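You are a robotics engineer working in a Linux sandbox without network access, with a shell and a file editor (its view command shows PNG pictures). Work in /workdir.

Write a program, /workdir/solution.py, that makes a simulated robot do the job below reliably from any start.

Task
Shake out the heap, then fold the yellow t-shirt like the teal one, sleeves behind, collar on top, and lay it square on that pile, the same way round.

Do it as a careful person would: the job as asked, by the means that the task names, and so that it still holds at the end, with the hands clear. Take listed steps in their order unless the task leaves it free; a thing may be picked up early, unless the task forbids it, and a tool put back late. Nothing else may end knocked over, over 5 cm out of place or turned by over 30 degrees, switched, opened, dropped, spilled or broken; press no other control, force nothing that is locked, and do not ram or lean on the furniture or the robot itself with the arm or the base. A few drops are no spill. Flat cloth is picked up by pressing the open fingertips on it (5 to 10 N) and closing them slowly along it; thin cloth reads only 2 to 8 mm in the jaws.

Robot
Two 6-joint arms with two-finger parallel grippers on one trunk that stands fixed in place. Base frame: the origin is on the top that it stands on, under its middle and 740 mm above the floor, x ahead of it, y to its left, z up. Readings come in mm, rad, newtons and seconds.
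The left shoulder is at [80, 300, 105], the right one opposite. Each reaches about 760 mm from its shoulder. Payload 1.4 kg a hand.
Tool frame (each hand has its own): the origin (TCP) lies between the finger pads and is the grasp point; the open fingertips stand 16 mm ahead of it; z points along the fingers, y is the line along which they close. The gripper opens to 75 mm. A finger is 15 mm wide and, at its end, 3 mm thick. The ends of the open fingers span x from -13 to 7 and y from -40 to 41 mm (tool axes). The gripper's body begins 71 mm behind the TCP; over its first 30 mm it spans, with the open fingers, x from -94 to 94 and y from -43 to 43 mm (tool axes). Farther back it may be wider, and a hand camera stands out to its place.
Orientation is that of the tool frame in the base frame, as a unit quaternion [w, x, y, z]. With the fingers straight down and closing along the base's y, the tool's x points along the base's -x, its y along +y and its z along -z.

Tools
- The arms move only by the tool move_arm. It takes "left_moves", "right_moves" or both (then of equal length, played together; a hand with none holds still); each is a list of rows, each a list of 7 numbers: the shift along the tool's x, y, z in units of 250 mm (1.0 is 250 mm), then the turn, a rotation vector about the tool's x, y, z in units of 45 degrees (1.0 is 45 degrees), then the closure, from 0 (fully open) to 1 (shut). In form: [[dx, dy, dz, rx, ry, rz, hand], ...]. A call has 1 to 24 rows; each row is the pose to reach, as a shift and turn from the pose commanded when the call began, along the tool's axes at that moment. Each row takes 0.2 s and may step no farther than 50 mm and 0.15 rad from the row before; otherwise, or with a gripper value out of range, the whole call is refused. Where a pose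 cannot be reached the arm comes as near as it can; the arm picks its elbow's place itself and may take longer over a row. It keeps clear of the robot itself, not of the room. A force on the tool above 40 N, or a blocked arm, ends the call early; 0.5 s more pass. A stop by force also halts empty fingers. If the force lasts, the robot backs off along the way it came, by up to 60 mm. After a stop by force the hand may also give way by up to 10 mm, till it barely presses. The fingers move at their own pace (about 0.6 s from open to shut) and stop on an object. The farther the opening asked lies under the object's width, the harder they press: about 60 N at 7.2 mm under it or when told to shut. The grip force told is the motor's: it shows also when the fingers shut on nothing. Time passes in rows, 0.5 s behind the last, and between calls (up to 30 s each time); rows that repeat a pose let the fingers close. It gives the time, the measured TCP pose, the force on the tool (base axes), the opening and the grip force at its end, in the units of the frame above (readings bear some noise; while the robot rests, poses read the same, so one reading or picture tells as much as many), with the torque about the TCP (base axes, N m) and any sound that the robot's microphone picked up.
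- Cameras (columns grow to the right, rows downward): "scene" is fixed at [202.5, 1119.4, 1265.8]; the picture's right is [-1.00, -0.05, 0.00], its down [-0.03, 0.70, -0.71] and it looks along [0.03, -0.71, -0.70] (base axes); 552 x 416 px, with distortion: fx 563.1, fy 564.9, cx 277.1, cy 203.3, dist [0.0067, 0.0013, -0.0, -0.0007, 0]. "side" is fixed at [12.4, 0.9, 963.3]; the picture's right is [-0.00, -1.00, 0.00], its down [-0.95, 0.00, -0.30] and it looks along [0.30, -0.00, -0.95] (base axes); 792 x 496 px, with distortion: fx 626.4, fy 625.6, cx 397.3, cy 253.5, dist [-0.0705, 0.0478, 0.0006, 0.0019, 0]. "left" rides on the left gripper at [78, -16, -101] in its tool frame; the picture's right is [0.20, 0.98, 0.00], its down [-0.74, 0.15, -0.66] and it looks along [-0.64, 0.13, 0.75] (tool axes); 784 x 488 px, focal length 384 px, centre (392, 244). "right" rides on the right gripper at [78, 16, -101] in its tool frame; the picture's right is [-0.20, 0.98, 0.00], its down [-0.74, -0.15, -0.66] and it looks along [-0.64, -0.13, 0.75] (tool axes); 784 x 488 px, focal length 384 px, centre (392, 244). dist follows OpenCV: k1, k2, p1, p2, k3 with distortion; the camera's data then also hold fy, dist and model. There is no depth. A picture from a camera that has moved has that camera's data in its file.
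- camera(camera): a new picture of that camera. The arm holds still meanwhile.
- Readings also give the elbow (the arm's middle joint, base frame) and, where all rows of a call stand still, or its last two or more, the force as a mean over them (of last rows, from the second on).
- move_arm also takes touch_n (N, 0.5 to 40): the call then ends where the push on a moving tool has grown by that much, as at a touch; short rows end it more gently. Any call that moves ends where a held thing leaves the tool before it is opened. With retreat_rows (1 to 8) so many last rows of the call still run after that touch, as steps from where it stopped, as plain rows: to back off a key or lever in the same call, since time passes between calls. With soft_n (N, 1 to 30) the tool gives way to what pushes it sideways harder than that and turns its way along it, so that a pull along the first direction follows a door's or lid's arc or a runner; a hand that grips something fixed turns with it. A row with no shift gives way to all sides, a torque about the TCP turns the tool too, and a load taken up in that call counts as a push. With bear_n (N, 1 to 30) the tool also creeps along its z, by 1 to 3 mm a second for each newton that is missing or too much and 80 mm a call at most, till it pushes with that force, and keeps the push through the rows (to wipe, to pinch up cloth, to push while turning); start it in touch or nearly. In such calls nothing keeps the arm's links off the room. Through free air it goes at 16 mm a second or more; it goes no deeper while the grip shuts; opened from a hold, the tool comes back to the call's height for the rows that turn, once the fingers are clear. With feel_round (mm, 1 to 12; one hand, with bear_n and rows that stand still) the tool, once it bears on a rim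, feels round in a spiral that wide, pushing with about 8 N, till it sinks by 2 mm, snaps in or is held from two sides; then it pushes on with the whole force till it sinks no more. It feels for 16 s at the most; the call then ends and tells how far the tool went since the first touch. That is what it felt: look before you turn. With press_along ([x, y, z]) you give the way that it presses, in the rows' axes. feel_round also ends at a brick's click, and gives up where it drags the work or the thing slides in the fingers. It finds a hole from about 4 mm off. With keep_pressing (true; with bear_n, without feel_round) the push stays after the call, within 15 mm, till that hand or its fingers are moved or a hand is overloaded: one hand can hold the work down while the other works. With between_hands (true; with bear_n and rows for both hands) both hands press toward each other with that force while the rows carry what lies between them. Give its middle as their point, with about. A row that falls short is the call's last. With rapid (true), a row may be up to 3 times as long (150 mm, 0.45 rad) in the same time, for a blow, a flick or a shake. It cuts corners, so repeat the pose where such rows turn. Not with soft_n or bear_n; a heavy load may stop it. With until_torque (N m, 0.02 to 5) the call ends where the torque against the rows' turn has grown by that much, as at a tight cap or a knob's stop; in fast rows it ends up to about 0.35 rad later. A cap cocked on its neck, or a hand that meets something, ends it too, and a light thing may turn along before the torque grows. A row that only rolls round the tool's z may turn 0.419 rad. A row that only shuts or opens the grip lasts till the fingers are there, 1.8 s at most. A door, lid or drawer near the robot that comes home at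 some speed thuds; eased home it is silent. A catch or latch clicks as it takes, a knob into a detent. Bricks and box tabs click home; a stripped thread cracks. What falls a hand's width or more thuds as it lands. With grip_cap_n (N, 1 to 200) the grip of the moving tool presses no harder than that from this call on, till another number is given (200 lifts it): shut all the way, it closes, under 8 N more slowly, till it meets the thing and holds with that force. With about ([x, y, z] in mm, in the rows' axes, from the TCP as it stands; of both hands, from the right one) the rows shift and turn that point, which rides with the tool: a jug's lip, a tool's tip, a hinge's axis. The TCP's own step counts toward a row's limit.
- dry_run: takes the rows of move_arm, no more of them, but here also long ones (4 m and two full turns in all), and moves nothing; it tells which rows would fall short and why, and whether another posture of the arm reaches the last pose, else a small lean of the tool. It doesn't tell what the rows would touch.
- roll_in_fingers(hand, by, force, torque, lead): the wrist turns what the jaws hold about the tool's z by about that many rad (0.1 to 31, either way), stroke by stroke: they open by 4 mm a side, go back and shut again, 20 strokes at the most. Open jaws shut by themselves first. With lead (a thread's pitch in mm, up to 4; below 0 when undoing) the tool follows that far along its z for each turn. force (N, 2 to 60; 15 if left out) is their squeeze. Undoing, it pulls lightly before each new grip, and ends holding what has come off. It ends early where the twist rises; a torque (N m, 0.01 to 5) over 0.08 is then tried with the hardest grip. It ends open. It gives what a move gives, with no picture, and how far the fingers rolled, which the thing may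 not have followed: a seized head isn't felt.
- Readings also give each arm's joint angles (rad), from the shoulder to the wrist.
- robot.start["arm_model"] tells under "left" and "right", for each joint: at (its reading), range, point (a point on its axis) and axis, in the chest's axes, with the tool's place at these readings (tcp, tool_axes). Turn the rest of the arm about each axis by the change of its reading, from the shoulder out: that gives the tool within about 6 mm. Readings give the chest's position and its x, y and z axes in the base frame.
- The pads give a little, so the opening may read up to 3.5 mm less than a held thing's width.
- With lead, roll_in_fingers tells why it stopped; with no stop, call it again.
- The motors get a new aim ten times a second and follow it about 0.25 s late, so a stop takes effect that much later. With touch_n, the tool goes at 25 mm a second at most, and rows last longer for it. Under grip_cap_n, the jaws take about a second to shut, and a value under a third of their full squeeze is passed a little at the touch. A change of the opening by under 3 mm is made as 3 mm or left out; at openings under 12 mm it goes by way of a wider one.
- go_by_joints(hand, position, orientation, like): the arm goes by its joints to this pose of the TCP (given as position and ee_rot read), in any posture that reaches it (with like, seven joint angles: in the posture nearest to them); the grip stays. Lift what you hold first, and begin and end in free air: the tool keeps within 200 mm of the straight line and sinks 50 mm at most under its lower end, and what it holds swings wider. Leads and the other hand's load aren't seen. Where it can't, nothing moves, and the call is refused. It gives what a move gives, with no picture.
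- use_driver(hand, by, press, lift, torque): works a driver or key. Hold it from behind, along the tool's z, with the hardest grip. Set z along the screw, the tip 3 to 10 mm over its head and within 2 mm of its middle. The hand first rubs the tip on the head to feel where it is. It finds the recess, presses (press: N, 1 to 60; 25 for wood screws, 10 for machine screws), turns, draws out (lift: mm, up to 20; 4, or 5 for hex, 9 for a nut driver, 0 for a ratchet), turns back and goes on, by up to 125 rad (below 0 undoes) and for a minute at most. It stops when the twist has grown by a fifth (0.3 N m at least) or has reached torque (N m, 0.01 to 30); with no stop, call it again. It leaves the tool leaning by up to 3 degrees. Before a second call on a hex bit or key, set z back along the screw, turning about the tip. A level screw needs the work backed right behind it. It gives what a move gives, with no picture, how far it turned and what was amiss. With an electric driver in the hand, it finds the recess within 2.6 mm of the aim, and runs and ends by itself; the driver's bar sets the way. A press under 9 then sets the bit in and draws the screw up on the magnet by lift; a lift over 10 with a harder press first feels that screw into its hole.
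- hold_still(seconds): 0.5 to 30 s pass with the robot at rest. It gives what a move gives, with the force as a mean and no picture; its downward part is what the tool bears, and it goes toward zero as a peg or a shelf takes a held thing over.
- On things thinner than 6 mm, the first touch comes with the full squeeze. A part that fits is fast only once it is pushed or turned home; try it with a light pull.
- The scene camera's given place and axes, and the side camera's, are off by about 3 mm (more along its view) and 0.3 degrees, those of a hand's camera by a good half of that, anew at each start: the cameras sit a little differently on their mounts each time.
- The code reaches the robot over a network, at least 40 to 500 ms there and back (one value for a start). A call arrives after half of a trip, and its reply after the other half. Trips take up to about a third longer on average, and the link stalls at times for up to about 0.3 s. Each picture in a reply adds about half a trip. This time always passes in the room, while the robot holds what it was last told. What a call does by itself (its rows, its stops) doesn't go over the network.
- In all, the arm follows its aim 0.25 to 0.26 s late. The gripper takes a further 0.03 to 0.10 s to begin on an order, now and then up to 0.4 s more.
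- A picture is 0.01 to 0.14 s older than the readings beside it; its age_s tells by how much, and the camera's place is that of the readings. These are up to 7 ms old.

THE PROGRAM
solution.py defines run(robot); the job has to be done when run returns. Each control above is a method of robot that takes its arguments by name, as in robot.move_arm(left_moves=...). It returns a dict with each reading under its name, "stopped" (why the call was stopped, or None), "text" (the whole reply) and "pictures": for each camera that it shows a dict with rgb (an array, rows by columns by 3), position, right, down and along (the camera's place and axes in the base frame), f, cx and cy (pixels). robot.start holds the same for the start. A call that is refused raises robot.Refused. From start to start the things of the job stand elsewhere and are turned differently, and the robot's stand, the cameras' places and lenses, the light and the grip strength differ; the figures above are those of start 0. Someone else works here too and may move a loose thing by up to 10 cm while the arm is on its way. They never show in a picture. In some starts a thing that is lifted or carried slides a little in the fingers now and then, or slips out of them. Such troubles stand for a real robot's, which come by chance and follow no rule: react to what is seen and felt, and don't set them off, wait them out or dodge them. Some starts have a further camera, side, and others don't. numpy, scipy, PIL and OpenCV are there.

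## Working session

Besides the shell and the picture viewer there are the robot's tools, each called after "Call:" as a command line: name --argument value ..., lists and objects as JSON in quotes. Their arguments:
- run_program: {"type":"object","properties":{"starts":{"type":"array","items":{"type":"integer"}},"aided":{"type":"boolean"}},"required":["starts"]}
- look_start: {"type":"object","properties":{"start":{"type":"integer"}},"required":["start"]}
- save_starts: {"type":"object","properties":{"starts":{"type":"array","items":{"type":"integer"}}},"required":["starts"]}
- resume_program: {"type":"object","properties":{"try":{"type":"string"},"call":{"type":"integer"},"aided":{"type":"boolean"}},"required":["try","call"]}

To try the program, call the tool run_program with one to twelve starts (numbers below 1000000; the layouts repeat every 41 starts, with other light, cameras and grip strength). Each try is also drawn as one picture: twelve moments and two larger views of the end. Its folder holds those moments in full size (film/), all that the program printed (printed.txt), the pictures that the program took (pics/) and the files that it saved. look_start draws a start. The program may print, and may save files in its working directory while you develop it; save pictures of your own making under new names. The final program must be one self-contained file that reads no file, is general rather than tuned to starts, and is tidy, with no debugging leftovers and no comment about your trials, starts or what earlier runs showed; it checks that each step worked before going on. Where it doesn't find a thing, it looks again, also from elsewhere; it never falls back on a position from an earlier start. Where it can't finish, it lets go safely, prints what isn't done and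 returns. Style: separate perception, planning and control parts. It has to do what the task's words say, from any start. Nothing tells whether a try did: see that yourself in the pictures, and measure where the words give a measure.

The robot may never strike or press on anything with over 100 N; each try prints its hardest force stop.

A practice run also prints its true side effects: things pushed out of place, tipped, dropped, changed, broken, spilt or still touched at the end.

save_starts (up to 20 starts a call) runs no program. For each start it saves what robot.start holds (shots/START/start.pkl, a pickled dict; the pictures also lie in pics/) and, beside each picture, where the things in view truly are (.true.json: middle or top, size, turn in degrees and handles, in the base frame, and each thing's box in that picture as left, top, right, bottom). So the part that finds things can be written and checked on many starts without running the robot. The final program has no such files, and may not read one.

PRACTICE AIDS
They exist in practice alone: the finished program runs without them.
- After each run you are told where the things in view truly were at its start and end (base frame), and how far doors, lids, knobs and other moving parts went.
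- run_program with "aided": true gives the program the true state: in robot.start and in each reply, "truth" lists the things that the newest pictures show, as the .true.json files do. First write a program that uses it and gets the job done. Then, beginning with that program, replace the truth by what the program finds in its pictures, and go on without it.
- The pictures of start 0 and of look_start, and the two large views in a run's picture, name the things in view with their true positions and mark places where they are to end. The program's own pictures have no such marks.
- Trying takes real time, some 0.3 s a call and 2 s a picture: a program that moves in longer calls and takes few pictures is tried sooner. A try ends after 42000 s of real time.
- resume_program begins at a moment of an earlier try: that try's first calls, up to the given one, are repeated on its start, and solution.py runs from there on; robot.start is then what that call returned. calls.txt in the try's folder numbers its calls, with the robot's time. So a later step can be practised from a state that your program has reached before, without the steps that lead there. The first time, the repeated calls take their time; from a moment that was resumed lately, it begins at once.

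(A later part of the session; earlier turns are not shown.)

```bash
cd /workdir && sed -n 85,215p src/30_plans.py
```

```text
                at(start + 0.7 * along, 90, 0.8), at(end, 28, 1)]
        return Plan("drag", {hand: grasp}, path, {hand: 28.0 * unit(along)}, bite=38.0)

    def take_off(self, cloth, pile):
        """Lift the shirt off the pile, high enough to trail nowhere, and put it down on the free side of the table."""
        arm = self.arms["left"]
        depth = Map.read(ndimage.distance_transform_edt(cloth.mask), cloth.points) * Map.CELL
        beyond, off_middle = pile.distances(cloth.points), np.linalg.norm(cloth.points - cloth.points.mean(0), axis=1)
        best = np.argmax(np.minimum(depth, 40.0) - 100.0 * (np.abs(beyond) < 35.0) - 0.05 * off_middle)
        point = cloth.points[best]
        grasp = arm.grasp(point, direction(arm.bearing(point) + np.pi / 2), floor=PILE_HEIGHT * (beyond[best] < 0))
        if grasp is None:
            return None
        places = [at_height(point, 150.0), (390.0, 200.0, 420.0), (350.0, -150.0, 400.0), (330.0, -170.0, 70.0)]
        path = [Waypoint({"left": arm.stance(place, arm.bearing(place))}) for place in places]
        return Plan("take off", {"left": grasp}, path, {"left": (0.0, 0.0)}, bite=50.0)

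    def by_ends(self, cloth, ends):
        """Shake the shirt by two ends, such as the sleeves."""
        left, right = sorted(ends, key=lambda point: -point[1])
        if unit(left - right)[1] < 0.4:
            return None
        width = min(np.linalg.norm(left - right) - 38.0, 435.0)
        inward = {"left": cloth.inward(left), "right": cloth.inward(right)}
        return self._hang("ends", {"left": left, "right": right}, inward, width, 350.0, (192.0, -38.0), shake=True)

    def by_hem(self, cloth, placing):
        """Hang the shirt by the corners of its hem, which are shared out so that the arms don't cross."""
        def nearer_right(side):
            corner = placing.at(Cut.HEM_CORNER, side)
            return self.arms["left"].distance(corner) - self.arms["right"].distance(corner)

        corners, inward = {}, {}
        for hand, side in zip(HANDS, sorted((1, -1), key=nearer_right)):
            inward[hand] = unit(placing.up - side * placing.across)
            corners[hand] = cloth.outermost(placing.at(Cut.HEM_CORNER, side), -inward[hand], 30.0)
        return self._hang("hem", corners, inward, 296.0, Cut.LENGTH, self.HEM_PLACE + [24.0, 0.0], shake=False)

    def _hang(self, name, corners, inward, width, length, end, shake):
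        """Lift the shirt taut between the hands, take it out over the table's edge and draw it back to `end`."""
        points = {hand: corners[hand] + 14.0 * inward[hand] for hand in HANDS}
        middle, between = (points["left"] + points["right"]) / 2, points["left"] - points["right"]
        skew, turns_over = heading(-left_of(between)), (inward["left"] + inward["right"]) @ left_of(between) > 0
        grasps, yaws = {}, {}
        for hand, side in SIDE.items():
            slant, y = wrap(2 * (heading(inward[hand]) - skew)) / 2, end[1] + side * width / 2
            turns = np.array([0.0, -slant if turns_over else slant]) - skew - slant
            later = [((450.0, y), turns[0]), ((end[0], y), turns[1])]
            grasps[hand] = self.arms[hand].grasp(points[hand], inward[hand], later)
            if grasps[hand] is None:
                return None
            yaws[hand] = grasps[hand].ideal_yaw + turns

        def at(x, z, part=0.0, apart=width, y=end[1], askew=0.0, level=False, **pace):
            poses = {}
            for hand, side in SIDE.items():
                place = at_height([x, y] + side * apart / 2 * left_of(direction(askew)), z)
                yaw = np.dot((1 - part, part), yaws[hand]) + askew
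                poses[hand] = self.arms[hand].stance(place, yaw, least_lean=88.0 * level)
            return Waypoint(poses, **pace)

        top, first_x = length + 35.0, np.clip(middle[0] - 80.0, 300.0, 400.0)
        slack = min(width, np.linalg.norm(between)) - 10
        path = [at(first_x, 260, apart=slack), at(420, top, level=True)]
        if abs(skew) > deg(50):
            path.insert(0, at(middle[0], 160, apart=slack, y=(middle[1] + end[1]) / 2, askew=skew / 2))
        if shake:
            path += [at(420 + x, top + z, level=True, rows=1, rapid=True)
                     for x, z in ((50, -60), (-50, 20), (50, -60), (-50, 20), (0, 0))]
        beyond = TABLE_END + 45.0
        path += [at(beyond, top - 30), at(beyond, 170), at(480, 80, 0.3), at(300, 45, 0.7), at(end[0], 26, 1)]
        away = {hand: (0.0, side * 24.0) if shake else (-20.0, side * 16.0) for hand, side in SIDE.items()}
        return Plan(name, grasps, path, away, bite=42.0)


class Folding:
    """Plans that fold the flat shirt, which lies face down with its collar away from the robot."""

    SHOULDER_FOLD, HEM_FOLD = 86.0, 79.0
    FETCH_PLACE = np.array([185.0, -50.0])

    def __init__(self, arms):
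        self.arms = arms

    @staticmethod
    def _mirrored(placing, side, point, fold_line, slack):
        """Where a point of the cloth comes to lie when that side is folded in."""
        outward = side * placing.across
        return point - (2 * ((point - placing.origin) @ outward - fold_line) - slack) * outward

    def side(self, cloth, placing, side):
        """Two plans that fold one side in, or none.

        The other side's arm reaches over to the hem's corner and lifts it out of the way of this side's arm,
        which takes the sleeve. Then both turn the edge over together.
        """
        own, other = HANDS[::side]
        corner, corner_at = self._corner(other, cloth, placing, side)
        sleeve, sleeve_at = self._sleeve(own, cloth, placing, side)
        if sleeve is None:
            return []
        away = -30.0 * side * placing.across
        waiting = Pose(np.array([200.0, -side * 50.0, 130.0]), tool_axes(side * deg(20), deg(15), side * deg(70)), 0.5)
        beside = self.arms[own].stance(at_height(sleeve.pose.position[:2] - 3 * away, 130.0), 0.0, 0.5)
        lift = [Waypoint({other: corner_at(part)}) for part in (0.15, 0.3)]
        path = [Waypoint({other: corner_at(max(part, 0.3)), own: sleeve_at(part)}) for part in np.linspace(0.1, 1, 10)]
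        return [Plan("corner", {other: corner}, lift, {}, bite=40.0, draw=20.0, hover=70.0,
                     approach=[Waypoint({other: waiting}, swing=True)]),
                Plan("sleeve", {own: sleeve}, path, {own: away, other: away}, bite=46.0, draw=23.0, hover=70.0,
                     approach=[Waypoint({own: beside}, swing=True)], retreat=[Waypoint({other: waiting, own: beside})])]

    def _corner(self, hand, cloth, placing, side):
        """The grasp across the side seam at the hem, and the poses of its fold, in which the hand tips over."""
        outward = side * placing.across
        corner = cloth.outermost(placing.at(Cut.HEM_CORNER, side), outward - placing.up, 30.0)
        start = cloth.edge(corner + 22.0 * placing.up, -outward) - 26.0 * outward
        end = self._mirrored(placing, side, start, self.HEM_FOLD, 14.0)

        def leaning(tips, lean):
            return Pose.of_tips(tips, tool_axes(heading(placing.up), deg(lean), heading(outward)))

        def at(part):
            return leaning(arc(start, end, part, 19.0, 0.8), np.interp(part, (0.0, 0.3, 1.0), (0.0, 26.0, 40.0)))

        touch = at_height(start + 20.0 * outward, 8.0)
        pose = self.arms[hand].first_reached(leaning(touch, lean) for lean in range(-8, 12))
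        return Grasp(on_table(pose), -outward), at

    def _sleeve(self, hand, cloth, placing, side):
        """The grasp at the sleeve's top edge, and the poses of its fold, in which the hand turns with that edge."""
        arm, inward, turn = self.arms[hand], direction(heading(placing.up) - side * deg(125)), side * deg(65)
```

```bash
cd /workdir && cat src/50_job.py
```

```text
# ----------------------------------------------------------------------------------------------
# The job
# ----------------------------------------------------------------------------------------------

class Job:
    """Looks, chooses the next plan, has it carried out and checks what came of it."""

    ATTEMPTS, TRIES, SPREADING_STEPS, STROKES = 5, 3, 36, 12
    TEAL_HEIGHT, LAID_HEIGHT = PILE_HEIGHT - 6.0, PILE_HEIGHT + 16.0
    TEAL_TOP = is_teal, TEAL_HEIGHT, Cut.FOLDED

    def __init__(self, robot):
        self.body = Body(robot)
        self.hands = Hands(self.body)
        self.spreading, self.folding = Spreading(self.body.arms), Folding(self.body.arms)
        self.stacking, self.shifting = Stacking(self.body.arms), Shifting(self.body.arms)
        self.cameras = [camera for camera in ("side", "scene") if camera in robot.start["pictures"]]
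        self.pile = self.home = None
        self.pile_top = self.TEAL_TOP
        self.left_to_do = "the yellow t-shirt is not shaken out"

    def do(self):
        self.calibrate()
        for _ in range(self.ATTEMPTS):
            if self.pile is not None:
                self.clear_pile()
            self.spread()
            if self.fold() and self.stack():
                self.left_to_do = "the pile is not back in its place"
                if not self.return_pile():
                    raise GiveUp("pushing doesn't bring it there")
                self.hands.park()
                return
        raise GiveUp("the attempts are used up")

    def wind_up(self):
        """Let go of everything and leave the pile where it belongs."""
        self.hands.rise(HANDS)
        if self.pile is not None:
            self.return_pile()
        self.hands.park()

    # Looking

    def calibrate(self):
        """Find out where the hands truly are when the joints read as they do; else the readings have to do."""
        for hand in HANDS * 2:
            if self.body.arms[hand] is self.body.models[hand]:
                self.hands.park()
                overview, views = self.body.picture(self.cameras[0]), self.hands.survey(hand, table_views(SIDE[hand]))
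                self.body.arms[hand] = Calibration(self.body.models[hand], overview, views).true_arm()

    def look(self, height=4.0, colour=is_yellow):
        """A shirt on the middle of the table."""
        self.hands.park()
        for camera in self.cameras * 2:
            cloth = Cloth([self.body.picture(camera)], colour, height)
            if cloth.found:
                return self.look_beyond(cloth) if cloth.is_cut_off else cloth
        raise GiveUp("a t-shirt is nowhere in view")

    def look_beyond(self, cloth):
        """The nearer hand's camera adds the part of a shirt that the overview cuts off."""
        place = cloth.cut.mean(0)
        hand = "left" if place[1] > 0 else "right"
        (_, patch), = self.hands.survey(hand, [view_of(self.body.arms[hand], place)])
        self.hands.park()
        return Cloth(cloth.pictures, cloth.colour, cloth.height, patch)

    def look_left(self, colour, height):
        """The left arm hides some of the pile's side wherever it is, so two pictures are put together."""
        self.hands.uncover_pile()
        first = self.body.picture(self.cameras[0])
        self.hands.park()
        return Cloth([first, self.body.picture(self.cameras[0])], colour, height)

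    def look_by_hand(self, colour, height):
        """The left hand's camera shows the pile's side where the overview doesn't."""
        return Cloth([picture for _, picture in self.hands.survey("left", pile_views())], colour, height)

    def find_pile(self):
        """The pile's rectangle by the shirt on top, with the overhang of the shirt at the bottom; or None."""
        colour, height, outline = self.pile_top
        for look in (self.look_left, self.look_by_hand):
            top = look(colour, height)
            pile = top.folded_box(outline)
            if pile is not None:
                return replace(pile, overhang=Cloth(top.pictures, is_red, PILE_HEIGHT / 2).reach_behind(pile))
        return None

    # Carrying out a plan

    def still_there(self, shirts):
        picture = self.body.picture(self.cameras[0])
        return not any(shirt.has_moved(picture) for shirt in shirts)

    def perform(self, shirts, *plans):
        """Carry out plans that hold the cloth together, unless a shirt has been moved; tells whether all went well."""
        grasps = {}
        for plan in plans:
            grasps.update(plan.grasps)
            if not (self.hands.hover(plan) and self.still_there(shirts)
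                    and self.hands.pinch(plan) and self.hands.follow(plan.path)):
                self.hands.put_back(grasps)
                return False
        if plan.away:
            self.hands.let_go(plan.away)
        return self.hands.move_or_rise(plan.retreat)

    def persist(self, planner, height):
        """Look, plan and act till it has gone well; False if it doesn't, or if the cloth isn't fit for the step."""
        for _ in range(self.TRIES):
            cloth = self.look(height)
            plans = planner(cloth)
            if not plans or None in plans:
                return False
            if self.perform([cloth], *plans):
                return True
        return False

    # Shaking out

    def spread(self):
        """Shake the shirt out till it lies ready for folding."""
        self.left_to_do, history = "the yellow t-shirt is not shaken out", []
        for _ in range(self.SPREADING_STEPS):
            cloth = self.look()
            placing = cloth.matcher.fit(Cut.BODY)
            if self.lies_ready(cloth, placing):
                return
            plan = next((plan for plan in self.spreading_plans(cloth, placing, history) if plan is not None), None)
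            if plan is None:
                raise GiveUp("the shirt lies out of reach")
            self.perform([cloth], plan)
            history.append(plan.name)
        raise GiveUp("the shirt doesn't come to lie flat")

    @staticmethod
    def lies_ready(cloth, placing):
        """Whether the shirt lies flat, face down and in its place, with room for the fingers before its hem."""
        ahead, aside = placing.origin - Spreading.HEM_PLACE
        return (placing.score > 0.8 and not cloth.shows_print() and abs(heading(placing.up)) < deg(10)
                and Folding.HEM_FOLD * abs(placing.up[1]) - 14 < ahead < 25 and abs(aside) < 28)

    def spreading_plans(self, cloth, body, history):
        """The plans that may bring the shirt on, the most promising first."""
        hem, top = cloth.hem(), cloth.matcher.fit(Cut.TOP)
        known = body if body.score > 0.8 else top if top.score > 0.72 else None
        sleeves = []
        if known is not None:
            for side in (-1, 1) if cloth.shows_print() else (1, -1):
                outward = unit(known.at(Cut.CUFF_TOP, side) - known.at((380.0, 0.0)))
                sleeves.append(cloth.outermost(known.at((320.0, 235.0), side), outward))
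            if sleeves[0][1] < sleeves[1][1] - 100:
                yield self.spreading.drag(cloth, sleeves[0])
        if hem is not None and history[-3:].count("hem") < 3:
            yield self.spreading.by_hem(cloth, hem)
        if history[-3:].count("ends") < 3:
            ends = sleeves or history[-1:] == ["ends"] and cloth.triangle_cuffs() or cloth.ends()
            if np.linalg.norm(ends[0] - ends[1]) > 370:
                yield self.spreading.by_ends(cloth, ends)
        corners = cloth.corners()
        for corner in np.roll(corners, -(history[-1:] == ["drag"]), axis=0):
            yield self.spreading.drag(cloth, corner)

    # Folding

    def fold(self):
        """Fold both sides in and the hem up, and draw the packet aside; tells whether it has come out neat."""
        self.left_to_do = "the yellow t-shirt is not folded"
        steps = (self.left_side, 4.0), (self.right_side, 4.0), (self.hem_up, 8.0), (self.aside, 12.0)
        return all(self.persist(*step) for step in steps) and self.packet(self.look(20.0)) is not None

    def left_side(self, cloth):
        placing = cloth.matcher.fit(Cut.BODY)
        return self.lies_ready(cloth, placing) and self.folding.side(cloth, placing, 1)

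    def right_side(self, cloth):
        placing = cloth.matcher.fit(Cut.RIGHT_SIDE, up=AHEAD)
        in_place = abs(placing.origin[1] - Spreading.HEM_PLACE[1]) < 40
        return placing.score > 0.76 and in_place and self.folding.side(cloth, placing, -1)

    def hem_up(self, cloth):
        strip = cloth.box(AHEAD)
        return strip.measures(420.0, 182.0, 28.0) and [self.folding.half(cloth, strip, 204.0)]

    def aside(self, cloth):
        packet = cloth.box(AHEAD)
        return packet.measures(205.0, 185.0, 40.0) and [self.folding.fetch(packet)]

    @staticmethod
    def packet(cloth):
        """The box of the folded shirt, or None if it isn't neat."""
        box = cloth.box(AHEAD)
        return box if box.measures(229.0, 185.0, 35.0) else None

    # Stacking

    def stack(self):
        """Lay the folded shirt on the pile, press it flat and pat it square; tells whether it lies there neatly."""
        self.left_to_do = "the yellow t-shirt is folded but not on the pile"
        self.pile = self.find_pile()
        if self.pile is None:
            raise GiveUp("the pile is nowhere in view")
        self.home = self.home or self.pile
        self.lay_on_pile()
        self.left_to_do = "the yellow t-shirt doesn't lie neatly on the pile"
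        laid = self.look_left(is_yellow, self.LAID_HEIGHT)
        if not laid.found or self.pile.distances(laid.points.mean(0)) > 0:
            return False
        self.hands.move_or_rise(self.stacking.press(self.pile))
        self.hands.move_or_rise(self.stacking.pat(self.pile))
        laid = self.look_left(is_yellow, self.LAID_HEIGHT)
        self.pile_top = is_yellow, self.LAID_HEIGHT, laid.outline_on(self.pile)
        return laid.lies_neatly_on(self.pile)

    def lay_on_pile(self):
        """Draw the pile to where both hands reach it, and lay the shirt on it if that is still neatly folded."""
        for _ in range(self.TRIES):
            self.shift_pile(self.shifting.draw, self.shifting.working_place(self.home), 28.0)
            cloth = self.look(20.0)
            packet = self.packet(cloth)
            if packet is None or cloth.shows_print():
                return
            if self.perform([cloth, self.look(self.TEAL_HEIGHT, is_teal)], self.stacking.lay(cloth, packet, self.pile)):
                return
            self.pile = self.find_pile() or self.pile

    def shift_pile(self, planner, goal, distance=22.0, angle=deg(10)):
        """Stroke the pile toward the goal for as long as it follows, looking each time where it has got to."""
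        in_vain = 0
        for _ in range(self.STROKES):
            before = self.pile
            stroke = None if before.is_near(goal, distance, angle) else planner(before, goal)
            if stroke is None or in_vain == self.TRIES:
                return
            self.hands.stroke(stroke)
            self.pile = self.find_pile() or stroke.place
            in_vain += self.pile.is_near(before, 4.0, deg(2))

    def return_pile(self):
        """Push the pile back to where it stood; tells whether it is seen there, still in shape."""
        self.shift_pile(self.shifting.push, self.home, angle=deg(16))
        seen = self.find_pile()
        return seen is not None and seen.is_near(self.home, 42.0, deg(25)) and seen.overhang < 30.0

    def clear_pile(self):
        """Take a badly laid shirt off the pile, and put the pile back to make room."""
        for _ in range(3):
            cloth = self.look_left(is_yellow, PILE_HEIGHT)
            if not cloth.found or self.pile.distances(cloth.points).min() > 0:
                break
            plan = self.spreading.take_off(cloth, self.pile)
            if plan is not None:
                self.perform([cloth], plan)
        self.pile_top = self.TEAL_TOP
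        self.pile = self.find_pile() or self.pile
        self.shift_pile(self.shifting.draw, self.home)
        self.pile = None


def run(robot):
    """Do the job; whatever keeps it from being finished, the hands let go and are put away."""
    job = Job(robot)
    try:
        job.do()
        print("The yellow t-shirt lies folded on the pile.")
    except Exception as reason:
        print(f"Not done: {job.left_to_do} ({reason}).")
        with suppress(Exception):
            job.wind_up()
```

```bash
cd /workdir && cat src/40_control.py; cat dev/hook.py dev/mk.sh; ls dev
```

```text
# ----------------------------------------------------------------------------------------------
# Control: moves
# ----------------------------------------------------------------------------------------------

class Line:
    """A move of the TCP, straight or swinging round the arm's foot; the tool turns as the joints would take it."""

    def __init__(self, arm, start, goal, swing=False):
        self.arm, self.start, self.swing = arm, start, swing
        self.first, reached, _ = arm.nearest(start)
        self.last, self.goal, _ = arm.nearest(goal)
        self.offset = turn_between(reached.axes, start.axes)
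        self.length = np.linalg.norm(self.goal.position - start.position)
        self.turn = np.linalg.norm(turn_between(start.axes, self.goal.axes))

    def at(self, part):
        if part >= 1:
            return self.goal
        ends, weights = (self.start.position, self.goal.position), (1 - part, part)
        position = np.dot(weights, ends)
        if self.swing:
            distance = np.dot(weights, [self.arm.distance(end) for end in ends])
            bearing = np.dot(weights, [self.arm.bearing(end) for end in ends])
            position[:2] = self.arm.foot + distance * direction(bearing)
        joints = np.dot(weights, (self.first, self.last))
        wanted = Pose(position, self.arm.forward(joints)[1], np.dot(weights, (self.start.grip, self.goal.grip)))
        pose = self.arm.nearest(wanted, joints)[1]
        return replace(pose, axes=turned(pose.axes, (1 - part) * self.offset))


class Body:
    """Both arms: turns paths in the base frame into rows.

    `models` are the arms as the robot reckons them, and `aims` their commanded poses; `arms` are the true ones.
    """

    ROWS_A_CALL = 24

    def __init__(self, robot):
        self.robot = robot
        self.reading = robot.start
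        chest = np.array(robot.start["chest position"])
        self.models = {hand: Arm(robot.start["arm_model"][hand], chest) for hand in HANDS}
        self.arms = dict(self.models)
        self.aims, self.exact = {}, {}
        for hand in HANDS:
            self._take_measured_pose(hand)

    def pose(self, hand):
        """Where the hand has truly been sent."""
        return self.models[hand].pose_for(self.arms[hand], self.aims[hand])

    def joints(self, hand):
        return np.array(self.reading[hand + "_joint angles"])[Arm.JOINTS]

    def height(self, hand):
        """How high the TCP truly is."""
        turn, shift = self.models[hand].motion_to(self.arms[hand], self.joints(hand))
        return (turn @ self.reading[hand + "_position"] + shift)[2]

    def gap(self, hand):
        return self.reading[hand + "_finger_gap"]

    def holds(self, hand):
        return self.aims[hand].grip == SHUT and self.gap(hand) > 0.6

    def picture(self, camera):
        picture = self.robot.camera(camera=camera)["pictures"][camera]
        if camera in HANDS:
            return camera_moved(picture, *self.models[camera].motion_to(self.arms[camera], self.joints(camera)))
        return picture

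    def _take_measured_pose(self, hand):
        w, x, y, z = self.reading[hand + "_ee_rot"]
        grip = SHUT if self.reading[hand + "_finger_force"] > 8 else grip_for(self.gap(hand))
        axes = Rotation.from_quat([x, y, z, w]).as_matrix()
        self.aims[hand], self.exact[hand] = Pose(np.array(self.reading[hand + "_position"]), axes, grip), False

    def jump(self, hand, pose):
        """Go through free air by the joints; this also makes the commanded pose known exactly."""
        joints, aim, _ = self.models[hand].nearest(self.arms[hand].pose_for(self.models[hand], pose))
        x, y, z, w = Rotation.from_matrix(aim.axes).as_quat()
        self.reading = self.robot.go_by_joints(
            hand=hand, position=aim.position.tolist(), orientation=[w, x, y, z],
            like=np.insert(joints, 2, 0.0).tolist())
        if self.reading["stopped"]:
            self._take_measured_pose(hand)
        else:
            self.aims[hand], self.exact[hand] = replace(aim, grip=self.aims[hand].grip), True

    def move(self, waypoints):
        """Go through the waypoints. Returns False if the move ended early."""
        for rapid, group in groupby(waypoints, key=lambda waypoint: waypoint.rapid):
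            rows = self._rows(list(group), rapid)
            while rows:
                count = self._rows_in_call(rows)
                if not self._play(rows[:count], rapid):
                    return False
                rows = rows[count:]
        return True

    def _rows(self, waypoints, rapid):
        hands = [hand for hand in HANDS if any(hand in waypoint.poses for waypoint in waypoints)]
        longest, widest = (148.0, 0.42) if rapid else (49.0, 0.14)
        rows, now = [], dict(self.aims)
        for waypoint in waypoints:
            goals = {h: self.arms[h].pose_for(self.models[h], pose) for h, pose in waypoint.poses.items()}
            lines = {h: Line(self.models[h], now[h], goals.get(h, now[h]), waypoint.swing) for h in hands}
            length = max(line.length for line in lines.values())
            count = int(np.ceil(max(waypoint.rows or length / waypoint.step, length / longest,
                                    max(line.turn for line in lines.values()) / widest, 1)))
            while True:
                part = [{h: line.at((k + 1) / count) for h, line in lines.items()} for k in range(count)]
                excess = max(max(np.linalg.norm(turn_between(a[h].axes, b[h].axes)) / widest,
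                                 np.linalg.norm(a[h].position - b[h].position) / longest)
                             for a, b in zip([now] + part, part) for h in hands)
                if excess <= 1:
                    break
                if count > 100:
                    raise GiveUp("an arm finds no smooth way to its next place")
                count = max(count + 1, int(count * min(excess, 2.0)))
            rows += part
            now.update(part[-1])
        return rows

    def _rows_in_call(self, rows):
        """A call takes a limited number of rows, and well under half a turn in all."""
        for count, row in enumerate(rows[:self.ROWS_A_CALL]):
            if any(np.linalg.norm(turn_between(self.aims[h].axes, pose.axes)) > 2.0 for h, pose in row.items()):
                return count
        return self.ROWS_A_CALL

    def _moves(self, rows):
        moves = {}
        for hand in rows[0]:
            start = self.aims[hand]
            moves[hand + "_moves"] = [
                np.r_[start.axes.T @ (row[hand].position - start.position) / 250.0,
                      start.axes.T @ turn_between(start.axes, row[hand].axes) / (np.pi / 4),
                      np.clip(row[hand].grip, OPEN, SHUT)].tolist() for row in rows]
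        return moves

    def _play(self, rows, rapid):
        self.reading = self.robot.move_arm(**self._moves(rows), **({"rapid": True} if rapid else {}))
        if self.reading["stopped"] or "out of reach" in self.reading["text"]:
            for hand in rows[0]:
                self._take_measured_pose(hand)
            return False
        self.aims.update(rows[-1])
        return all(np.linalg.norm(self.reading[h + "_position"] - aim.position) < 50 for h, aim in rows[-1].items())


# ----------------------------------------------------------------------------------------------
# Control: handling cloth
# ----------------------------------------------------------------------------------------------

class Hands:
    """Carries out plans: goes there, pinches, follows the path and lets go."""

    def __init__(self, body):
        self.body = body
        self.lifts = dict.fromkeys(HANDS, 0.0)

    def _resting(self, hand):
        pose = Pose(np.array([190.0, SIDE[hand] * 540.0, 230.0]), tool_axes(SIDE[hand] * deg(62), deg(30)))
        return replace(pose, grip=self.body.aims[hand].grip)

    def park(self):
        """Take both arms out of the view onto the middle of the table."""
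        poses = {hand: self._resting(hand) for hand in HANDS}
        self.body.move([Waypoint(poses, swing=True)])
        for hand in HANDS:
            if not self.body.exact[hand]:
                self.body.jump(hand, poses[hand])

    def uncover_pile(self):
        """Swing the left arm over the middle of the table, out of the view onto the pile."""
        pose = Pose(np.array([215.0, -110.0, 200.0]), tool_axes(deg(-69), deg(35)), self.body.aims["left"].grip)
        self.body.move([Waypoint({"right": self._resting("right")}, swing=True), Waypoint({"left": pose}, swing=True)])

    def survey(self, hand, poses):
        """The joints' readings and the picture of a hand's own camera at each of these poses."""
        views = []
        for pose in poses:
            self.body.move([Waypoint({hand: pose}, swing=True), Waypoint({hand: pose}, rows=2)])
            views.append((self.body.joints(hand), self.body.picture(hand)))
        return views

    def hover(self, plan):
        """Bring the open hands above their grasps."""
        grip = grip_for(plan.bite)
        way = [replace(w, poses={h: replace(pose, grip=grip) for h, pose in w.poses.items()}) for w in plan.approach]
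        above = {h: replace(grasp.pose.moved([0, 0, plan.hover]), grip=grip) for h, grasp in plan.grasps.items()}
        return self.body.move(way + [Waypoint(above, swing=not way)])

    def feel(self, poses):
        """Lower the fingertips till they press on a surface, and note how much higher than planned it reads."""
        depths = {h: -5.0 - self.body.arms[h].pressing_depth(pose.position) for h, pose in poses.items()}
        if not self.body.move([Waypoint(poses, rows=3).raised(dict.fromkeys(poses, 24.0)),
                               Waypoint(poses, rows=5).raised(depths)]):
            return False
        self.lifts.update({h: min(self.body.height(h) - pose.position[2], 15.0) for h, pose in poses.items()})
        return True

    def pinch(self, plan):
        """Pinch the cloth; a hand that gets too little of it tries again, harder and farther in."""
        empty = list(plan.grasps)
        for attempt in range(3):
            touch, way = self._pinch_way(plan, empty, attempt)
            if not (self.feel(touch) and self.move(way)):
                return False
            empty = [hand for hand in plan.grasps if self.body.gap(hand) < plan.least_gap]
            if not empty:
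                return True
        return False

    def _pinch_way(self, plan, hands, attempt):
        """Where the open fingertips touch, and how they press on the cloth, close slowly and lift a little."""
        def at(closed, drawn, height=0.0, press=1.0 + 0.3 * attempt):
            gap, poses = plan.bite * (1 - closed), {}
            for hand in hands:
                pose, inward = plan.grasps[hand].pose, plan.grasps[hand].inward
                depth = press * self.body.arms[hand].pressing_depth(pose.position) - height
                shift = at_height((7.0 * attempt + drawn * plan.draw) * inward, fingertip_drop(pose.axes, gap) - depth)
                poses[hand] = replace(pose.moved(shift), grip=grip_for(gap))
            return poses

        closing = [at(0, 0.15, -2), at(0.3, 0.45), at(0.6, 0.8, -2), at(1, 1), at(1, 1)]
        lifting = [at(1, 1, height) for height in (3, 7, 25)]
        return at(0, 0, press=0.0), [Waypoint(poses) for poses in closing + lifting]

    def move(self, way):
        """Go along a way whose heights count from the surface that was last felt."""
        return self.body.move([waypoint.raised(self.lifts) for waypoint in way])

    def move_or_rise(self, way):
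        """Go along a way that leaves the hands clear; if it ends early, they open and rise instead."""
        done = self.move(way)
        if not done:
            self.rise([hand for hand in HANDS if any(hand in waypoint.poses for waypoint in way)])
        return done

    def follow(self, path):
        """Go along a path; tells whether its hands still hold the cloth at the end."""
        return self.move(path) and all(self.body.holds(hand) for hand in path[-1].poses)

    def stroke(self, stroke):
        """Feel for the surface, go the stroke's way and rise."""
        hand, touch, up = stroke.hand, stroke.touch, [0, 0, 115 if stroke.glides else 80]
        if (self.body.move([Waypoint({hand: touch.moved(up)}, swing=True)])
                and self.feel({hand: touch}) and self.move(stroke.approach)):
            if stroke.glides:
                self._glide(stroke)
            else:
                self.move(stroke.way)
        self.body.move([Waypoint({hand: self.body.pose(hand).moved(up)})])

    def _glide(self, stroke):
        """Push and draw back. What the soft arm is too high or low at one waypoint is made up for at the next.

        Fingertips that creep up the pile's side would leave its lower shirt behind, so the push ends there.
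        """
        hand, extra = stroke.hand, 0.0
        for count, waypoint in enumerate(stroke.way):
            if not self.move([waypoint.raised({hand: extra})]):
                return
            height = self.body.height(hand) - self.lifts[hand]
            extra = np.clip(extra + 0.5 * (waypoint.poses[hand].position[2] - height), -10.0, 10.0)
            if count > 2 and height - stroke.touch.position[2] > 0.4 * PILE_HEIGHT:
                break
        back = unit(stroke.way[count - 1].poses[hand].position - waypoint.poses[hand].position)
        self.body.move([Waypoint({hand: self.body.pose(hand).moved(28.0 * back + [0, 0, 4])}, step=22.0)])

    def put_back(self, grasps):
        """Take what is still held back to where it lay, and let go."""
        held = {h: replace(grasps[h].pose.moved([0, 0, 40]), grip=SHUT) for h in grasps if self.body.holds(h)}
        self.rise([hand for hand in grasps if hand not in held])
        if held:
            self.body.move([Waypoint(held)])
            self.let_go({hand: -24.0 * grasps[hand].inward for hand in held})

    def let_go(self, away):
        """Open a little and draw the fingers off the cloth, each hand by its shift; then open and rise."""
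        def at(part, height, rows, extra=0.0):
            return Waypoint({h: replace(start[h].moved(at_height(part * np.asarray(shift), height)),
                                        grip=grip_for(gaps[h] + extra)) for h, shift in away.items()}, rows=rows)

        start, gaps = {h: self.body.pose(h) for h in away}, {h: self.body.gap(h) + 13.0 for h in away}
        if not self.body.move([at(0.1, 0, 1), at(0.2, 0, 1), at(1, 4, 3), at(1, 30, 1, 8), at(1, 75, 1, 16)]):
            self.rise(away)

    def rise(self, hands):
        """Open and go straight up."""
        for height in (4.0, 70.0) if hands else ():
            self.body.move([Waypoint({h: replace(self.body.pose(h).moved([0, 0, height]), grip=grip_for(45.0))
                                      for h in hands}, rows=3)])

import os, time, json, pickle, sys, traceback
_LOG=open('log.txt','a')
def log(*a):
    print(*[np.round(x,1).tolist() if isinstance(x,np.ndarray) else (round(x,2) if isinstance(x,float) else x) for x in a],file=_LOG,flush=True)
START=int(''.join(c for c in os.getcwd().split('start')[-1].split('_')[0] if c.isdigit()) or 0)
class Spy:
    def __init__(s,r):
        s._r=r; s.start=r.start; s.Refused=r.Refused; s.n=0; s.truth=None; s.t0=time.time(); s._truth(r.start)
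    def _truth(s,out):
        for t in out.get('truth') or []:
            if 'yellow' in t['name']: s.truth=t
    def __getattr__(s,name):
        f=getattr(s._r,name)
        def g(**kw):
            t=time.time()
            try: out=f(**kw)
            except Exception as e:
                log('REFUSED',name,str(e)[:300]); raise
            s.n+=1; s._truth(out)
            if name=='camera':
                T=s.truth or {}
                log(f"#{s.n} t={out.get('time')} cam {kw['camera']} open={T.get('lies_open')} top={T.get('top_z')} own={T.get('own_corners')} neck={T.get('neck')}".replace('.0,',',').replace('.0]',']'))
            elif name!='dry_run':
                hs=[h for h in HANDS if h+'_moves' in kw or kw.get('hand')==h]
                log(f"#{s.n} t={out['time']} real {time.time()-t:.0f} {name} n={len(kw.get(hs[0]+'_moves',[])) if hs else 0}",*[f"| {h[0]} {np.round(out[h+'_position']).astype(int).tolist()} gap {out[h+'_finger_gap']}/{out[h+'_finger_force']:.0f} F {np.round(out[h+'_ft_force']).astype(int).tolist()}" for h in hs],out['stopped'] or '',*[l for l in out['text'].split('\n') if (':' not in l[:60] and not l.startswith('stopped') or 'sound' in l or 'short' in l) and 'joints allow' not in l])
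            return out
        return g
def keep(name,rgb): cv2.imwrite(name+'.png',np.ascontiguousarray(rgb[...,::-1]))
D=np.radians
def _wrap(cls,name,after):
    f=getattr(cls,name)
    def g(self,*a,**k):
        out=f(self,*a,**k); after(self,out,*a); return out
    setattr(cls,name,g)
def _box(b): return None if b is None else f"mid {np.round(b.middle).tolist()} up {np.degrees(heading(b.up)):.0f} L {b.length:.0f} W {b.width:.0f} over {b.overhang:.0f}"
_names={id(Cut.BODY):'BODY',id(Cut.RIGHT_SIDE):'RIGHT',id(Cut.HEM):'HEM',id(Cut.TOP):'TOP',id(Cut.FOLDED):'FOLDED'}
_wrap(Matcher,'fit',lambda s,p,part,*a: log('fit',_names.get(id(part)),p.score,p.origin,round(np.degrees(heading(p.up)))))
def _widths(c,b):
    U=(c.rim.points-b.middle)@b.up/b.length+0.5; V=(c.rim.points-b.middle)@b.across
    return [int(np.ptp(V[abs(U-u)<0.04])) for u in (0.12,0.3,0.5,0.7,0.85) if (abs(U-u)<0.04).any()]
_wrap(Cloth,'box',lambda s,b,*a: log('box',_box(b),_widths(s,b)))
_wrap(Cloth,'folded_box',lambda s,b,*a: log('pile',_box(b)))
_wrap(Cloth,'has_moved',lambda s,m,*a: m and log('MOVED'))
_wrap(Hands,'hover',lambda s,ok,p: log('PLAN',p.name,ok,{h:(np.round(g.pose.position[:2]).tolist(),round(np.degrees(yaw_of(g.pose.axes))),round(np.degrees(np.arccos(min(1,-g.pose.axes[2,2]))))) for h,g in p.grasps.items()}))
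_wrap(Hands,'pinch',lambda s,ok,p,*a: log('pinch',ok,[s.body.gap(h) for h in p.grasps]))
_wrap(Hands,'follow',lambda s,ok,p,*a: log('follow',ok,[s.body.gap(h) for h in p[-1].poses]))
_look=Job.look
def _logged_look(self,*a):
    c=_look(self,*a); log('LOOK'); return c
Job.look=_logged_look
_run=run
def run(robot):
    try: _run(Spy(robot))
    except Exception: log(traceback.format_exc()); raise
_init=Job.__init__
def _init2(self,robot):
    _init(self,robot)
    if robot.start['time']: self.cameras=['side','scene']
Job.__init__=_init2
def _profile(c,p):
    U=(c.points-p.origin)@p.up; V=(c.points-p.origin)@p.across
    log('profile',p.origin,round(np.degrees(heading(p.up))),[(int(V[abs(U-u)<8].max()),int(V[abs(U-u)<8].min())) for u in (30,130,230,310,380) if (abs(U-u)<8).any()])
PICS=set(); _cur=[None]
_wrap(Hands,'hover',lambda s,ok,p: _cur.__setitem__(0,p.name))
_wrap(Hands,'feel',lambda s,ok,p: log('feel',ok,{h[0]:round(float(s.lifts[h]),1) for h in p}))
_wrap(Calibration,'_refined',lambda s,o,e,step: step==s.FINE and log('CAL',round(float(o[1]),2),np.round(np.r_[np.degrees(o[0][:6]),o[0][6:]],2).tolist(),'at',np.round(s.model.rest,3).tolist()))
def _pb(b): return (round(b.middle[0]),round(b.middle[1]),round(np.degrees(heading(-b.up))))
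def _teal(job):
    T=getattr(job.body.robot,'_last',[])
    return [(t['name'].split()[1],np.round(t['centre'][:2]).tolist(),round(t['yaw']-90)) for t in T if 'folded' in t['name']]
_t=Spy._truth
def _tr(s,out):
    _t(s,out)
    if out.get('truth'): s._last=out['truth']
Spy._truth=_tr
_wrap(Job,'look_left',lambda s,c,col,*a: (log('LOOK' if col is is_yellow else 'PILE'),log('TRUE',_teal(s))))
_wrap(Cloth,'strays_from',lambda s,o,p: (log('STRAYS',float(o),'pile',_pb(p),'edges',np.round(s.box(p.up).offsets(p)))))
for _n in ('draw','push'): _wrap(Shifting,_n,lambda s,w,p,g,_n=_n: log('STROKE',_n,'from',_pb(p),'to',w and (w.hand[0],)+_pb(w.place),'goal',_pb(g)))
_wrap(Stacking,'pat',lambda s,o,p: log('PLAN pat'))
_wrap(Job,'stack',lambda s,ok,*a: log('RES',ok))
_wrap(Job,'return_pile',lambda s,ok,*a: log('BACK',ok,_box(s.pile),_box(s.home)))

Box.offsets=lambda s,o: np.array([(s.middle-o.middle)@a+g*(u-t)/2 for g in (1,-1) for a,u,t in ((o.up,s.length,o.length),(o.across,s.width,o.width))])
#!/bin/bash
cd /workdir; cat src/*.py dev/hook.py "$@" > solution.py; python3 -m py_compile solution.py; date
brief.sh
ctl0.py
data.py
drylib.py
e1.py
e10.py
e11.py
e12.py
e13.py
e14.py
e15.py
e16.py
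e17.py
e18.py
e19.py
e2.py
e20.py
e21.py
e22.py
e23.py
e24.py
e25.py
e26.py
e27.py
e28.py
e29.py
e3.py
e30.py
e31.py
e32.py
e33.py
e34.py
e35.py
e4.py
e5.py
e6.py
e7.py
e8.py
e9.py
fake.py
g1.py
hook.py
kin.py
lib.py
mk.sh
p1.py
p2.py
piles.py
prim.py
show.py
steps.py
util.py
v1.py
v2.py
v3.py
v4.py
view.py
```

```bash
cd /workdir && diff -r old/src_071 src; cat dev/v4.py dev/g1.py dev/p2.py; cat dev/fake.py; cat tmp/cmp.py; cat tmp/seq.py
```

```text
diff -r old/src_071/00_head.py src/00_head.py
9c9
< from itertools import groupby, product, takewhile
---
> from itertools import combinations, groupby, product, takewhile
diff -r old/src_071/15_shirt.py src/15_shirt.py
51d50
<     HEM = WHOLE.where(lambda u, v: u < 130)
173c172,175
<     """A shirt of one colour as one or more pictures show it, taken to lie at one height."""
---
>     """A shirt of one colour as one or more pictures show it, taken to lie at one height.
> 
>     A `patch` is a further picture that counts only where the last one ends.
>     """
177c179
<     def __init__(self, pictures, colour, height):
---
>     def __init__(self, pictures, colour, height, patch=None):
179a182,184
>         if patch is not None:
>             (rgb, seen), (patch_rgb, patch_seen) = views[-1], Map.draw(patch, height)
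>             views[-1] = np.where(seen[..., None], rgb, patch_rgb), seen | patch_seen
190a196,198
>     def _in_view(self, x, y):
>         return Map.read(ndimage.binary_erosion(self.seen, iterations=4, border_value=1), np.c_[x, y]) > 0.5
> 
194,195c202,207
<         inside = ndimage.binary_erosion(self.seen, iterations=4, border_value=1)
<         return Outline.of_mask(self.mask).where(lambda x, y: Map.read(inside, np.c_[x, y]) > 0.5)
---
>         return Outline.of_mask(self.mask).where(self._in_view)
> 
>     @cached_property
>     def cut(self):
>         """The points of those stretches."""
>         return Outline.of_mask(self.mask).where(lambda x, y: ~self._in_view(x, y)).points
199c211
<         return len(self.rim.points) < 0.9 * len(Outline.of_mask(self.mask).points)
---
>         return len(self.cut) > 12
218,224c230,248
<     def shows_hem(self, placing):
<         """Whether the hem's seam runs along the pattern's hem; a folded edge has none."""
<         v, u = np.meshgrid(np.linspace(-125, 125, 50), np.arange(Cut.HEM_SEAM - 8, Cut.HEM_SEAM + 20, 1.0))
<         lines = dark_lines(self.rgb)
<         near, plain = (Map.read(lines, placing.at(np.dstack([u + shift, v]))).reshape(len(u), 10, 5).mean(2).max(0)
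<                        for shift in (0, 50))
<         return np.mean(near > 1.8 * np.median(plain)) > 0.75
---
>     def hem(self):
>         """Where the pattern lies by its hem, if that shows from corner to corner; else None."""
>         for first, second in combinations(self.corners()[:7], 2):
>             up = left_of(unit(second - first))
>             up *= np.sign((self.points.mean(0) - first) @ up)
>             if 260 < np.linalg.norm(second - first) < 345 and self._is_hem(np.linspace(first, second, 62)[6:-6], up):
>                 return Placing((first + second) / 2, np.array([up, left_of(up)]).T)
>         return None
> 
>     def _is_hem(self, chord, up):
>         """Whether the rim runs along these points in a smooth, flat bow and has a seam; a folded edge has none."""
>         rim, steps = np.array([self.edge(point, up) for point in chord]), np.arange(len(chord))
>         bow = (rim - chord) @ up
>         if np.abs(bow).max() > 35 or np.abs(bow - np.polyval(np.polyfit(steps, bow, 2), steps)).max() > 6:
>             return False
>         lines, depths = dark_lines(self.rgb), np.arange(Cut.HEM_SEAM - 8, Cut.HEM_SEAM + 15)[:, None, None]
>         near, plain = (Map.read(lines, rim + (depths + more) * up).reshape(len(depths), 10, -1).mean(2).max(0)
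>                        for more in (0, 50))
>         return np.mean(near > 1.8 * np.median(plain)) > 0.85
diff -r old/src_071/30_plans.py src/30_plans.py
52a53,59
> def view_of(arm, place):
>     """A pose from which a hand's camera sees a place on the table, just beyond the open fingers."""
>     bearing = arm.bearing(place)
>     return arm.stance(at_height(arm.foot + max(arm.distance(place) - 190.0, 175.0) * direction(bearing), 190.0),
>                       bearing, OPEN)
> 
> 
97a105,106
>         if unit(left - right)[1] < 0.4:
>             return None
103c112,116
<         """Hang the shirt by the corners of its hem."""
---
>         """Hang the shirt by the corners of its hem, which are shared out so that the arms don't cross."""
>         def nearer_right(side):
>             corner = placing.at(Cut.HEM_CORNER, side)
>             return self.arms["left"].distance(corner) - self.arms["right"].distance(corner)
> 
105c118
<         for hand, side in zip(HANDS, sorted((1, -1), key=lambda side: -side * placing.across[1])):
---
>         for hand, side in zip(HANDS, sorted((1, -1), key=nearer_right)):
113,116c126,127
<         between = points["left"] - points["right"]
<         if unit(between)[1] < 0.4:
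<             return None
<         turns_over = (inward["left"] + inward["right"]) @ left_of(between) > 0
---
>         middle, between = (points["left"] + points["right"]) / 2, points["left"] - points["right"]
>         skew, turns_over = heading(-left_of(between)), (inward["left"] + inward["right"]) @ left_of(between) > 0
119,121c130,131
<             slant = wrap(2 * (heading(inward[hand]) + np.pi / 2 - heading(between))) / 2
<             line, y = heading(between) + slant, end[1] + side * width / 2
<             turns = np.pi / 2 - line + np.array([0.0, -slant if turns_over else slant])
---
>             slant, y = wrap(2 * (heading(inward[hand]) - skew)) / 2, end[1] + side * width / 2
>             turns = np.array([0.0, -slant if turns_over else slant]) - skew - slant
128c138
<         def at(x, z, part=0.0, apart=width, level=False, **pace):
---
>         def at(x, z, part=0.0, apart=width, y=end[1], askew=0.0, level=False, **pace):
131,132c141,143
<                 arm, place = self.arms[hand], np.array([x, end[1] + side * apart / 2, z])
<                 poses[hand] = arm.stance(place, np.dot((1 - part, part), yaws[hand]), least_lean=88.0 * level)
---
>                 place = at_height([x, y] + side * apart / 2 * left_of(direction(askew)), z)
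>                 yaw = np.dot((1 - part, part), yaws[hand]) + askew
>                 poses[hand] = self.arms[hand].stance(place, yaw, least_lean=88.0 * level)
135,136c146,150
<         top, first_x = length + 35.0, np.clip((points["left"][0] + points["right"][0]) / 2 - 80.0, 300.0, 400.0)
<         path = [at(first_x, 260, apart=min(width, np.linalg.norm(between)) - 10), at(420, top, level=True)]
---
>         top, first_x = length + 35.0, np.clip(middle[0] - 80.0, 300.0, 400.0)
>         slack = min(width, np.linalg.norm(between)) - 10
>         path = [at(first_x, 260, apart=slack), at(420, top, level=True)]
>         if abs(skew) > deg(50):
>             path.insert(0, at(middle[0], 160, apart=slack, y=(middle[1] + end[1]) / 2, askew=skew / 2))
diff -r old/src_071/50_job.py src/50_job.py
10c10
<     ATTEMPTS, TRIES, SPREADING_STEPS, STROKES = 5, 3, 28, 12
---
>     ATTEMPTS, TRIES, SPREADING_STEPS, STROKES = 5, 3, 36, 12
61c61
<                 return cloth
---
>                 return self.look_beyond(cloth) if cloth.is_cut_off else cloth
63a64,71
>     def look_beyond(self, cloth):
>         """The nearer hand's camera adds the part of a shirt that the overview cuts off."""
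>         place = cloth.cut.mean(0)
>         hand = "left" if place[1] > 0 else "right"
>         (_, patch), = self.hands.survey(hand, [view_of(self.body.arms[hand], place)])
>         self.hands.park()
>         return Cloth(cloth.pictures, cloth.colour, cloth.height, patch)
> 
141c149
<         hem, top = cloth.matcher.fit(Cut.HEM), cloth.matcher.fit(Cut.TOP)
---
>         hem, top = cloth.hem(), cloth.matcher.fit(Cut.TOP)
150c158
<         if hem.score > 0.85 and cloth.shows_hem(hem) and history[-3:].count("hem") < 3:
---
>         if hem is not None and history[-3:].count("hem") < 3:
def _final(job):
    if job.home is not None:
        a=job.body.arms['left']; q=np.minimum(job.pile.middle,(400,520)); job.hands.survey('left',[a.stance(at_height(q,165.0),a.bearing(q),OPEN)]); log('TRUE',_teal(job)); job.hands.park()
_do=Job.do
def _d(job):
    try: _do(job)
    except Exception: log(traceback.format_exc()); raise
    _final(job)
Job.do=_d
_gl=Hands._glide
def _glide(self, stroke):
    hand=stroke.hand; out=[]; mv=self.body.move
    def m(w):
        ok=mv(w); out.append(f"{self.body.height(hand)-self.lifts[hand]-stroke.touch.position[2]:.0f}/{self.body.reading[hand+'_ft_force'][2]:.0f}"); return ok
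    self.body.move=m; _gl(self,stroke); del self.body.move
    log('GLIDE',hand[0],round(float(self.lifts[hand])),'lean',round(np.degrees(np.arccos(min(1,-stroke.touch.axes[2,2])))),f'{len(out)-1} of {len(stroke.way)}',*out)
Hands._glide=_glide
_wrap(Stacking,'press',lambda s,o,p: log('PLAN press'))
"""a kinematic stand-in for the robot, to catch plain errors before a run"""
import sys,os,pickle,json,glob,copy,numpy as np
from scipy.spatial.transform import Rotation as Rot
class Fake:
    class Refused(Exception): pass
    def __init__(s,n,run=None,k=None):
        s.start=pickle.load(open(f'/workdir/shots/{n}/start.pkl','rb'))
        s.start['truth']=json.load(open(f'/workdir/shots/{n}/pics/000_side.true.json'))['things']
        s.st=copy.deepcopy(s.start); s.pics=dict(s.start['pictures'])
        if run:
            sys.path.insert(0,'/workdir/dev'); from view import shots,loadpic
            T=[x for x in shots(glob.glob(f'/workdir/runs/{run}')[0]) if x['n']==int(k)][0]; s.pics['side']=loadpic(T['f'])
            for t in s.start['truth']+s.st['truth']:
                if 'yellow' in t['name']: t.update(own_corners=T['own'],neck=T['neck'])
    def out(s):
        import solution as S
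        for h in ('left','right'):
            q=s.st[h+'_ee_rot']; a=S.Arm(s.start['arm_model'][h],np.array(s.start['chest position']))
            s.st[h+'_joint angles']=np.insert(a.nearest(S.Pose(np.array(s.st[h+'_position']),Rot.from_quat([*q[1:],q[0]]).as_matrix()))[0],2,0).tolist()
        return dict(s.st,text='',stopped=None)
    def camera(s,camera): return dict(s.out(),pictures={camera:s.pics[camera]})
    def dry_run(s,**kw): return dict(text='all rows are reached',stopped=None)
    def hold_still(s,seconds): s.st['time']+=seconds; return s.out()
    def go_by_joints(s,hand,position,orientation,like=None):
        s.st[hand+'_position']=list(position); s.st[hand+'_ee_rot']=list(orientation); s.st['time']+=2; return s.out()
    def move_arm(s,rapid=False,**kw):
        for h in ('left','right'):
            if h+'_moves' not in kw: continue
            m=np.array(kw[h+'_moves']); assert len(m)<=24
            q=s.st[h+'_ee_rot']; R=Rot.from_quat([*q[1:],q[0]]); k=3 if rapid else 1
            mm=np.r_[np.zeros((1,7)),m]
            assert np.linalg.norm(np.diff(mm[:,:3],axis=0),axis=1).max()*250<=50*k
            rr=Rot.from_rotvec(mm[:,3:6]*np.pi/4); assert (rr[:-1].inv()*rr[1:]).magnitude().max()<=0.15*k
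            if np.linalg.norm(np.diff(mm[:,3:6],axis=0),axis=1).max()*np.pi/4>0.15*k: print('rotvec step',np.linalg.norm(np.diff(mm[:,3:6],axis=0),axis=1).max()*np.pi/4)
            s.st[h+'_position']=(np.array(s.st[h+'_position'])+R.apply(m[-1,:3]*250)).tolist()
            q=(R*rr[-1]).as_quat(); s.st[h+'_ee_rot']=[q[3],*q[:3]]; s.st[h+'_finger_gap']=round(max(75*(1-m[-1,6]),4),1); s.st[h+'_finger_force']=50.*(m[-1,6]>.95)
        s.st['time']=round(s.st['time']+0.7+0.2*len(m),1)
        return s.out()
if __name__=='__main__':
    n=int(sys.argv[1]); d=f'/workdir/tmp/fake_start{n}'; os.makedirs(d,exist_ok=True); os.chdir(d)
    if os.path.exists('log.txt'): os.remove('log.txt')
    sys.path.insert(0,'/workdir'); import solution
    if os.environ.get('NOPRINT'): solution.Cloth.shows_print=lambda s: False
    if os.environ.get('STEPS'): solution.Job.SPREADING_STEPS=int(os.environ['STEPS'])
    solution.Calibration.true_arm=lambda c: c.model.corrected(np.radians([.5,-.5,1,5,-3,3]),np.array([2.,-3,1]))
    if os.environ.get('EXEC'): exec(os.environ['EXEC'],solution.__dict__)
    solution.run(Fake(n,*sys.argv[2:])); print(open('log.txt').read() if os.path.exists('log.txt') else '')
import sys; sys.path.insert(0,'/workdir/tmp')
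from seq import *
import sol_old
from multiprocessing import Pool
s=start(0)
def mk(S): return S.Spreading({h:S.Arm(s['arm_model'][h],np.array(s['chest position'])) for h in S.HANDS})
N,O=mk(sol),mk(sol_old)
def one(f):
    name=f.split('start')[1].replace('/pics/',' ')[:-9]
    c=sol.Cloth([lp(f)],sol.is_yellow,4.); o=sol_old.Cloth([lp(f)],sol_old.is_yellow,4.)
    h=c.hem(); ho=o.matcher.fit(sol_old.Cut.HEM); po=O.by_hem(o,ho) if ho.score>0.85 and o.shows_hem(ho) else None
    p=h and N.by_hem(c,h); cut=f'CUT {len(c.cut)} {c.cut.mean(0).round()}' if c.is_cut_off else ''
    if p and po:
        d=max(np.linalg.norm(p.grasps[k].pose.position-po.grasps[k].pose.position) for k in p.grasps)
        t=max(np.linalg.norm(sol.turn_between(a.poses[k].axes,b.poses[k].axes)) for a,b in zip(p.path[::-1],po.path[::-1]) for k in p.grasps)
        if d>5 or t>0.15 or cut: print(name,'same',round(d),round(np.degrees(t)),cut,flush=True)
    elif h or po:
        print(name,'old',bool(po),'hem',h and (h.at(sol.Cut.HEM_CORNER).round(),h.at(sol.Cut.HEM_CORNER,-1).round()),p and {k[0]:(g.pose.position[:2].round().tolist(),round(np.degrees(g.yaw-g.ideal_yaw)),round(np.degrees(np.arccos(min(1,-g.pose.axes[2,2]))))) for k,g in p.grasps.items()},cut,flush=True)
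    elif cut: print(name,cut,flush=True)
Pool(2).map(one,pickle.load(open('tmp/set.pkl','rb')))
"""side pictures of a try taken with both arms parked, where the yellow shirt has changed: run slice res ncol"""
import sys,os; sys.path.insert(0,'/workdir/dev'); sys.path.insert(0,'/workdir/tmp')
from util import *
import sol
def lp(f):
    p=loadpic(f); return {k:(np.array(v) if isinstance(v,list) else v) for k,v in p.items()}
def seq(r):
    d=glob.glob('/workdir/runs/'+r)[0]; last=None; out=[]
    cache=d+'/seq.pkl'
    if os.path.exists(cache): return pickle.load(open(cache,'rb'))
    for f in sorted(glob.glob(d+'/pics/*_side.png')):
        p=lp(f); rgb,seen=sol.Map.draw(p,10.); g=sol.Map.grid(); reg=seen&(g[...,0]>170)&(g[...,0]<515)&(abs(g[...,1])<220)
        r_,y_=sol.chroma(rgb); grey=sol.ndimage.binary_opening((r_+y_<0.12)&(y_>-0.25)&(r_>-0.2)&reg,iterations=2)
        if grey.sum()>700: continue
        c=sol.Cloth([p],sol.is_yellow,10.)
        if not c.found: continue
        if last is None or (c.mask^last).sum()>1000: last=c.mask; out.append(f)
    pickle.dump(out,open(cache,'wb')); return out
if __name__=='__main__':
    F=seq(sys.argv[1]); print(len(F)); ims=[]
    for f in F[eval('slice('+sys.argv[2]+')')]:
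        im=ortho(lp(f),z=6,xr=(60,600),yr=(-320,320),res=float(sys.argv[3])).copy(); cv2.putText(im,os.path.basename(f)[:3],(2,12),0,0.45,(255,0,255),1,cv2.LINE_AA); ims.append(im)
    save('/workdir/tmp/a.png',tile(ims,int(sys.argv[4])))
```

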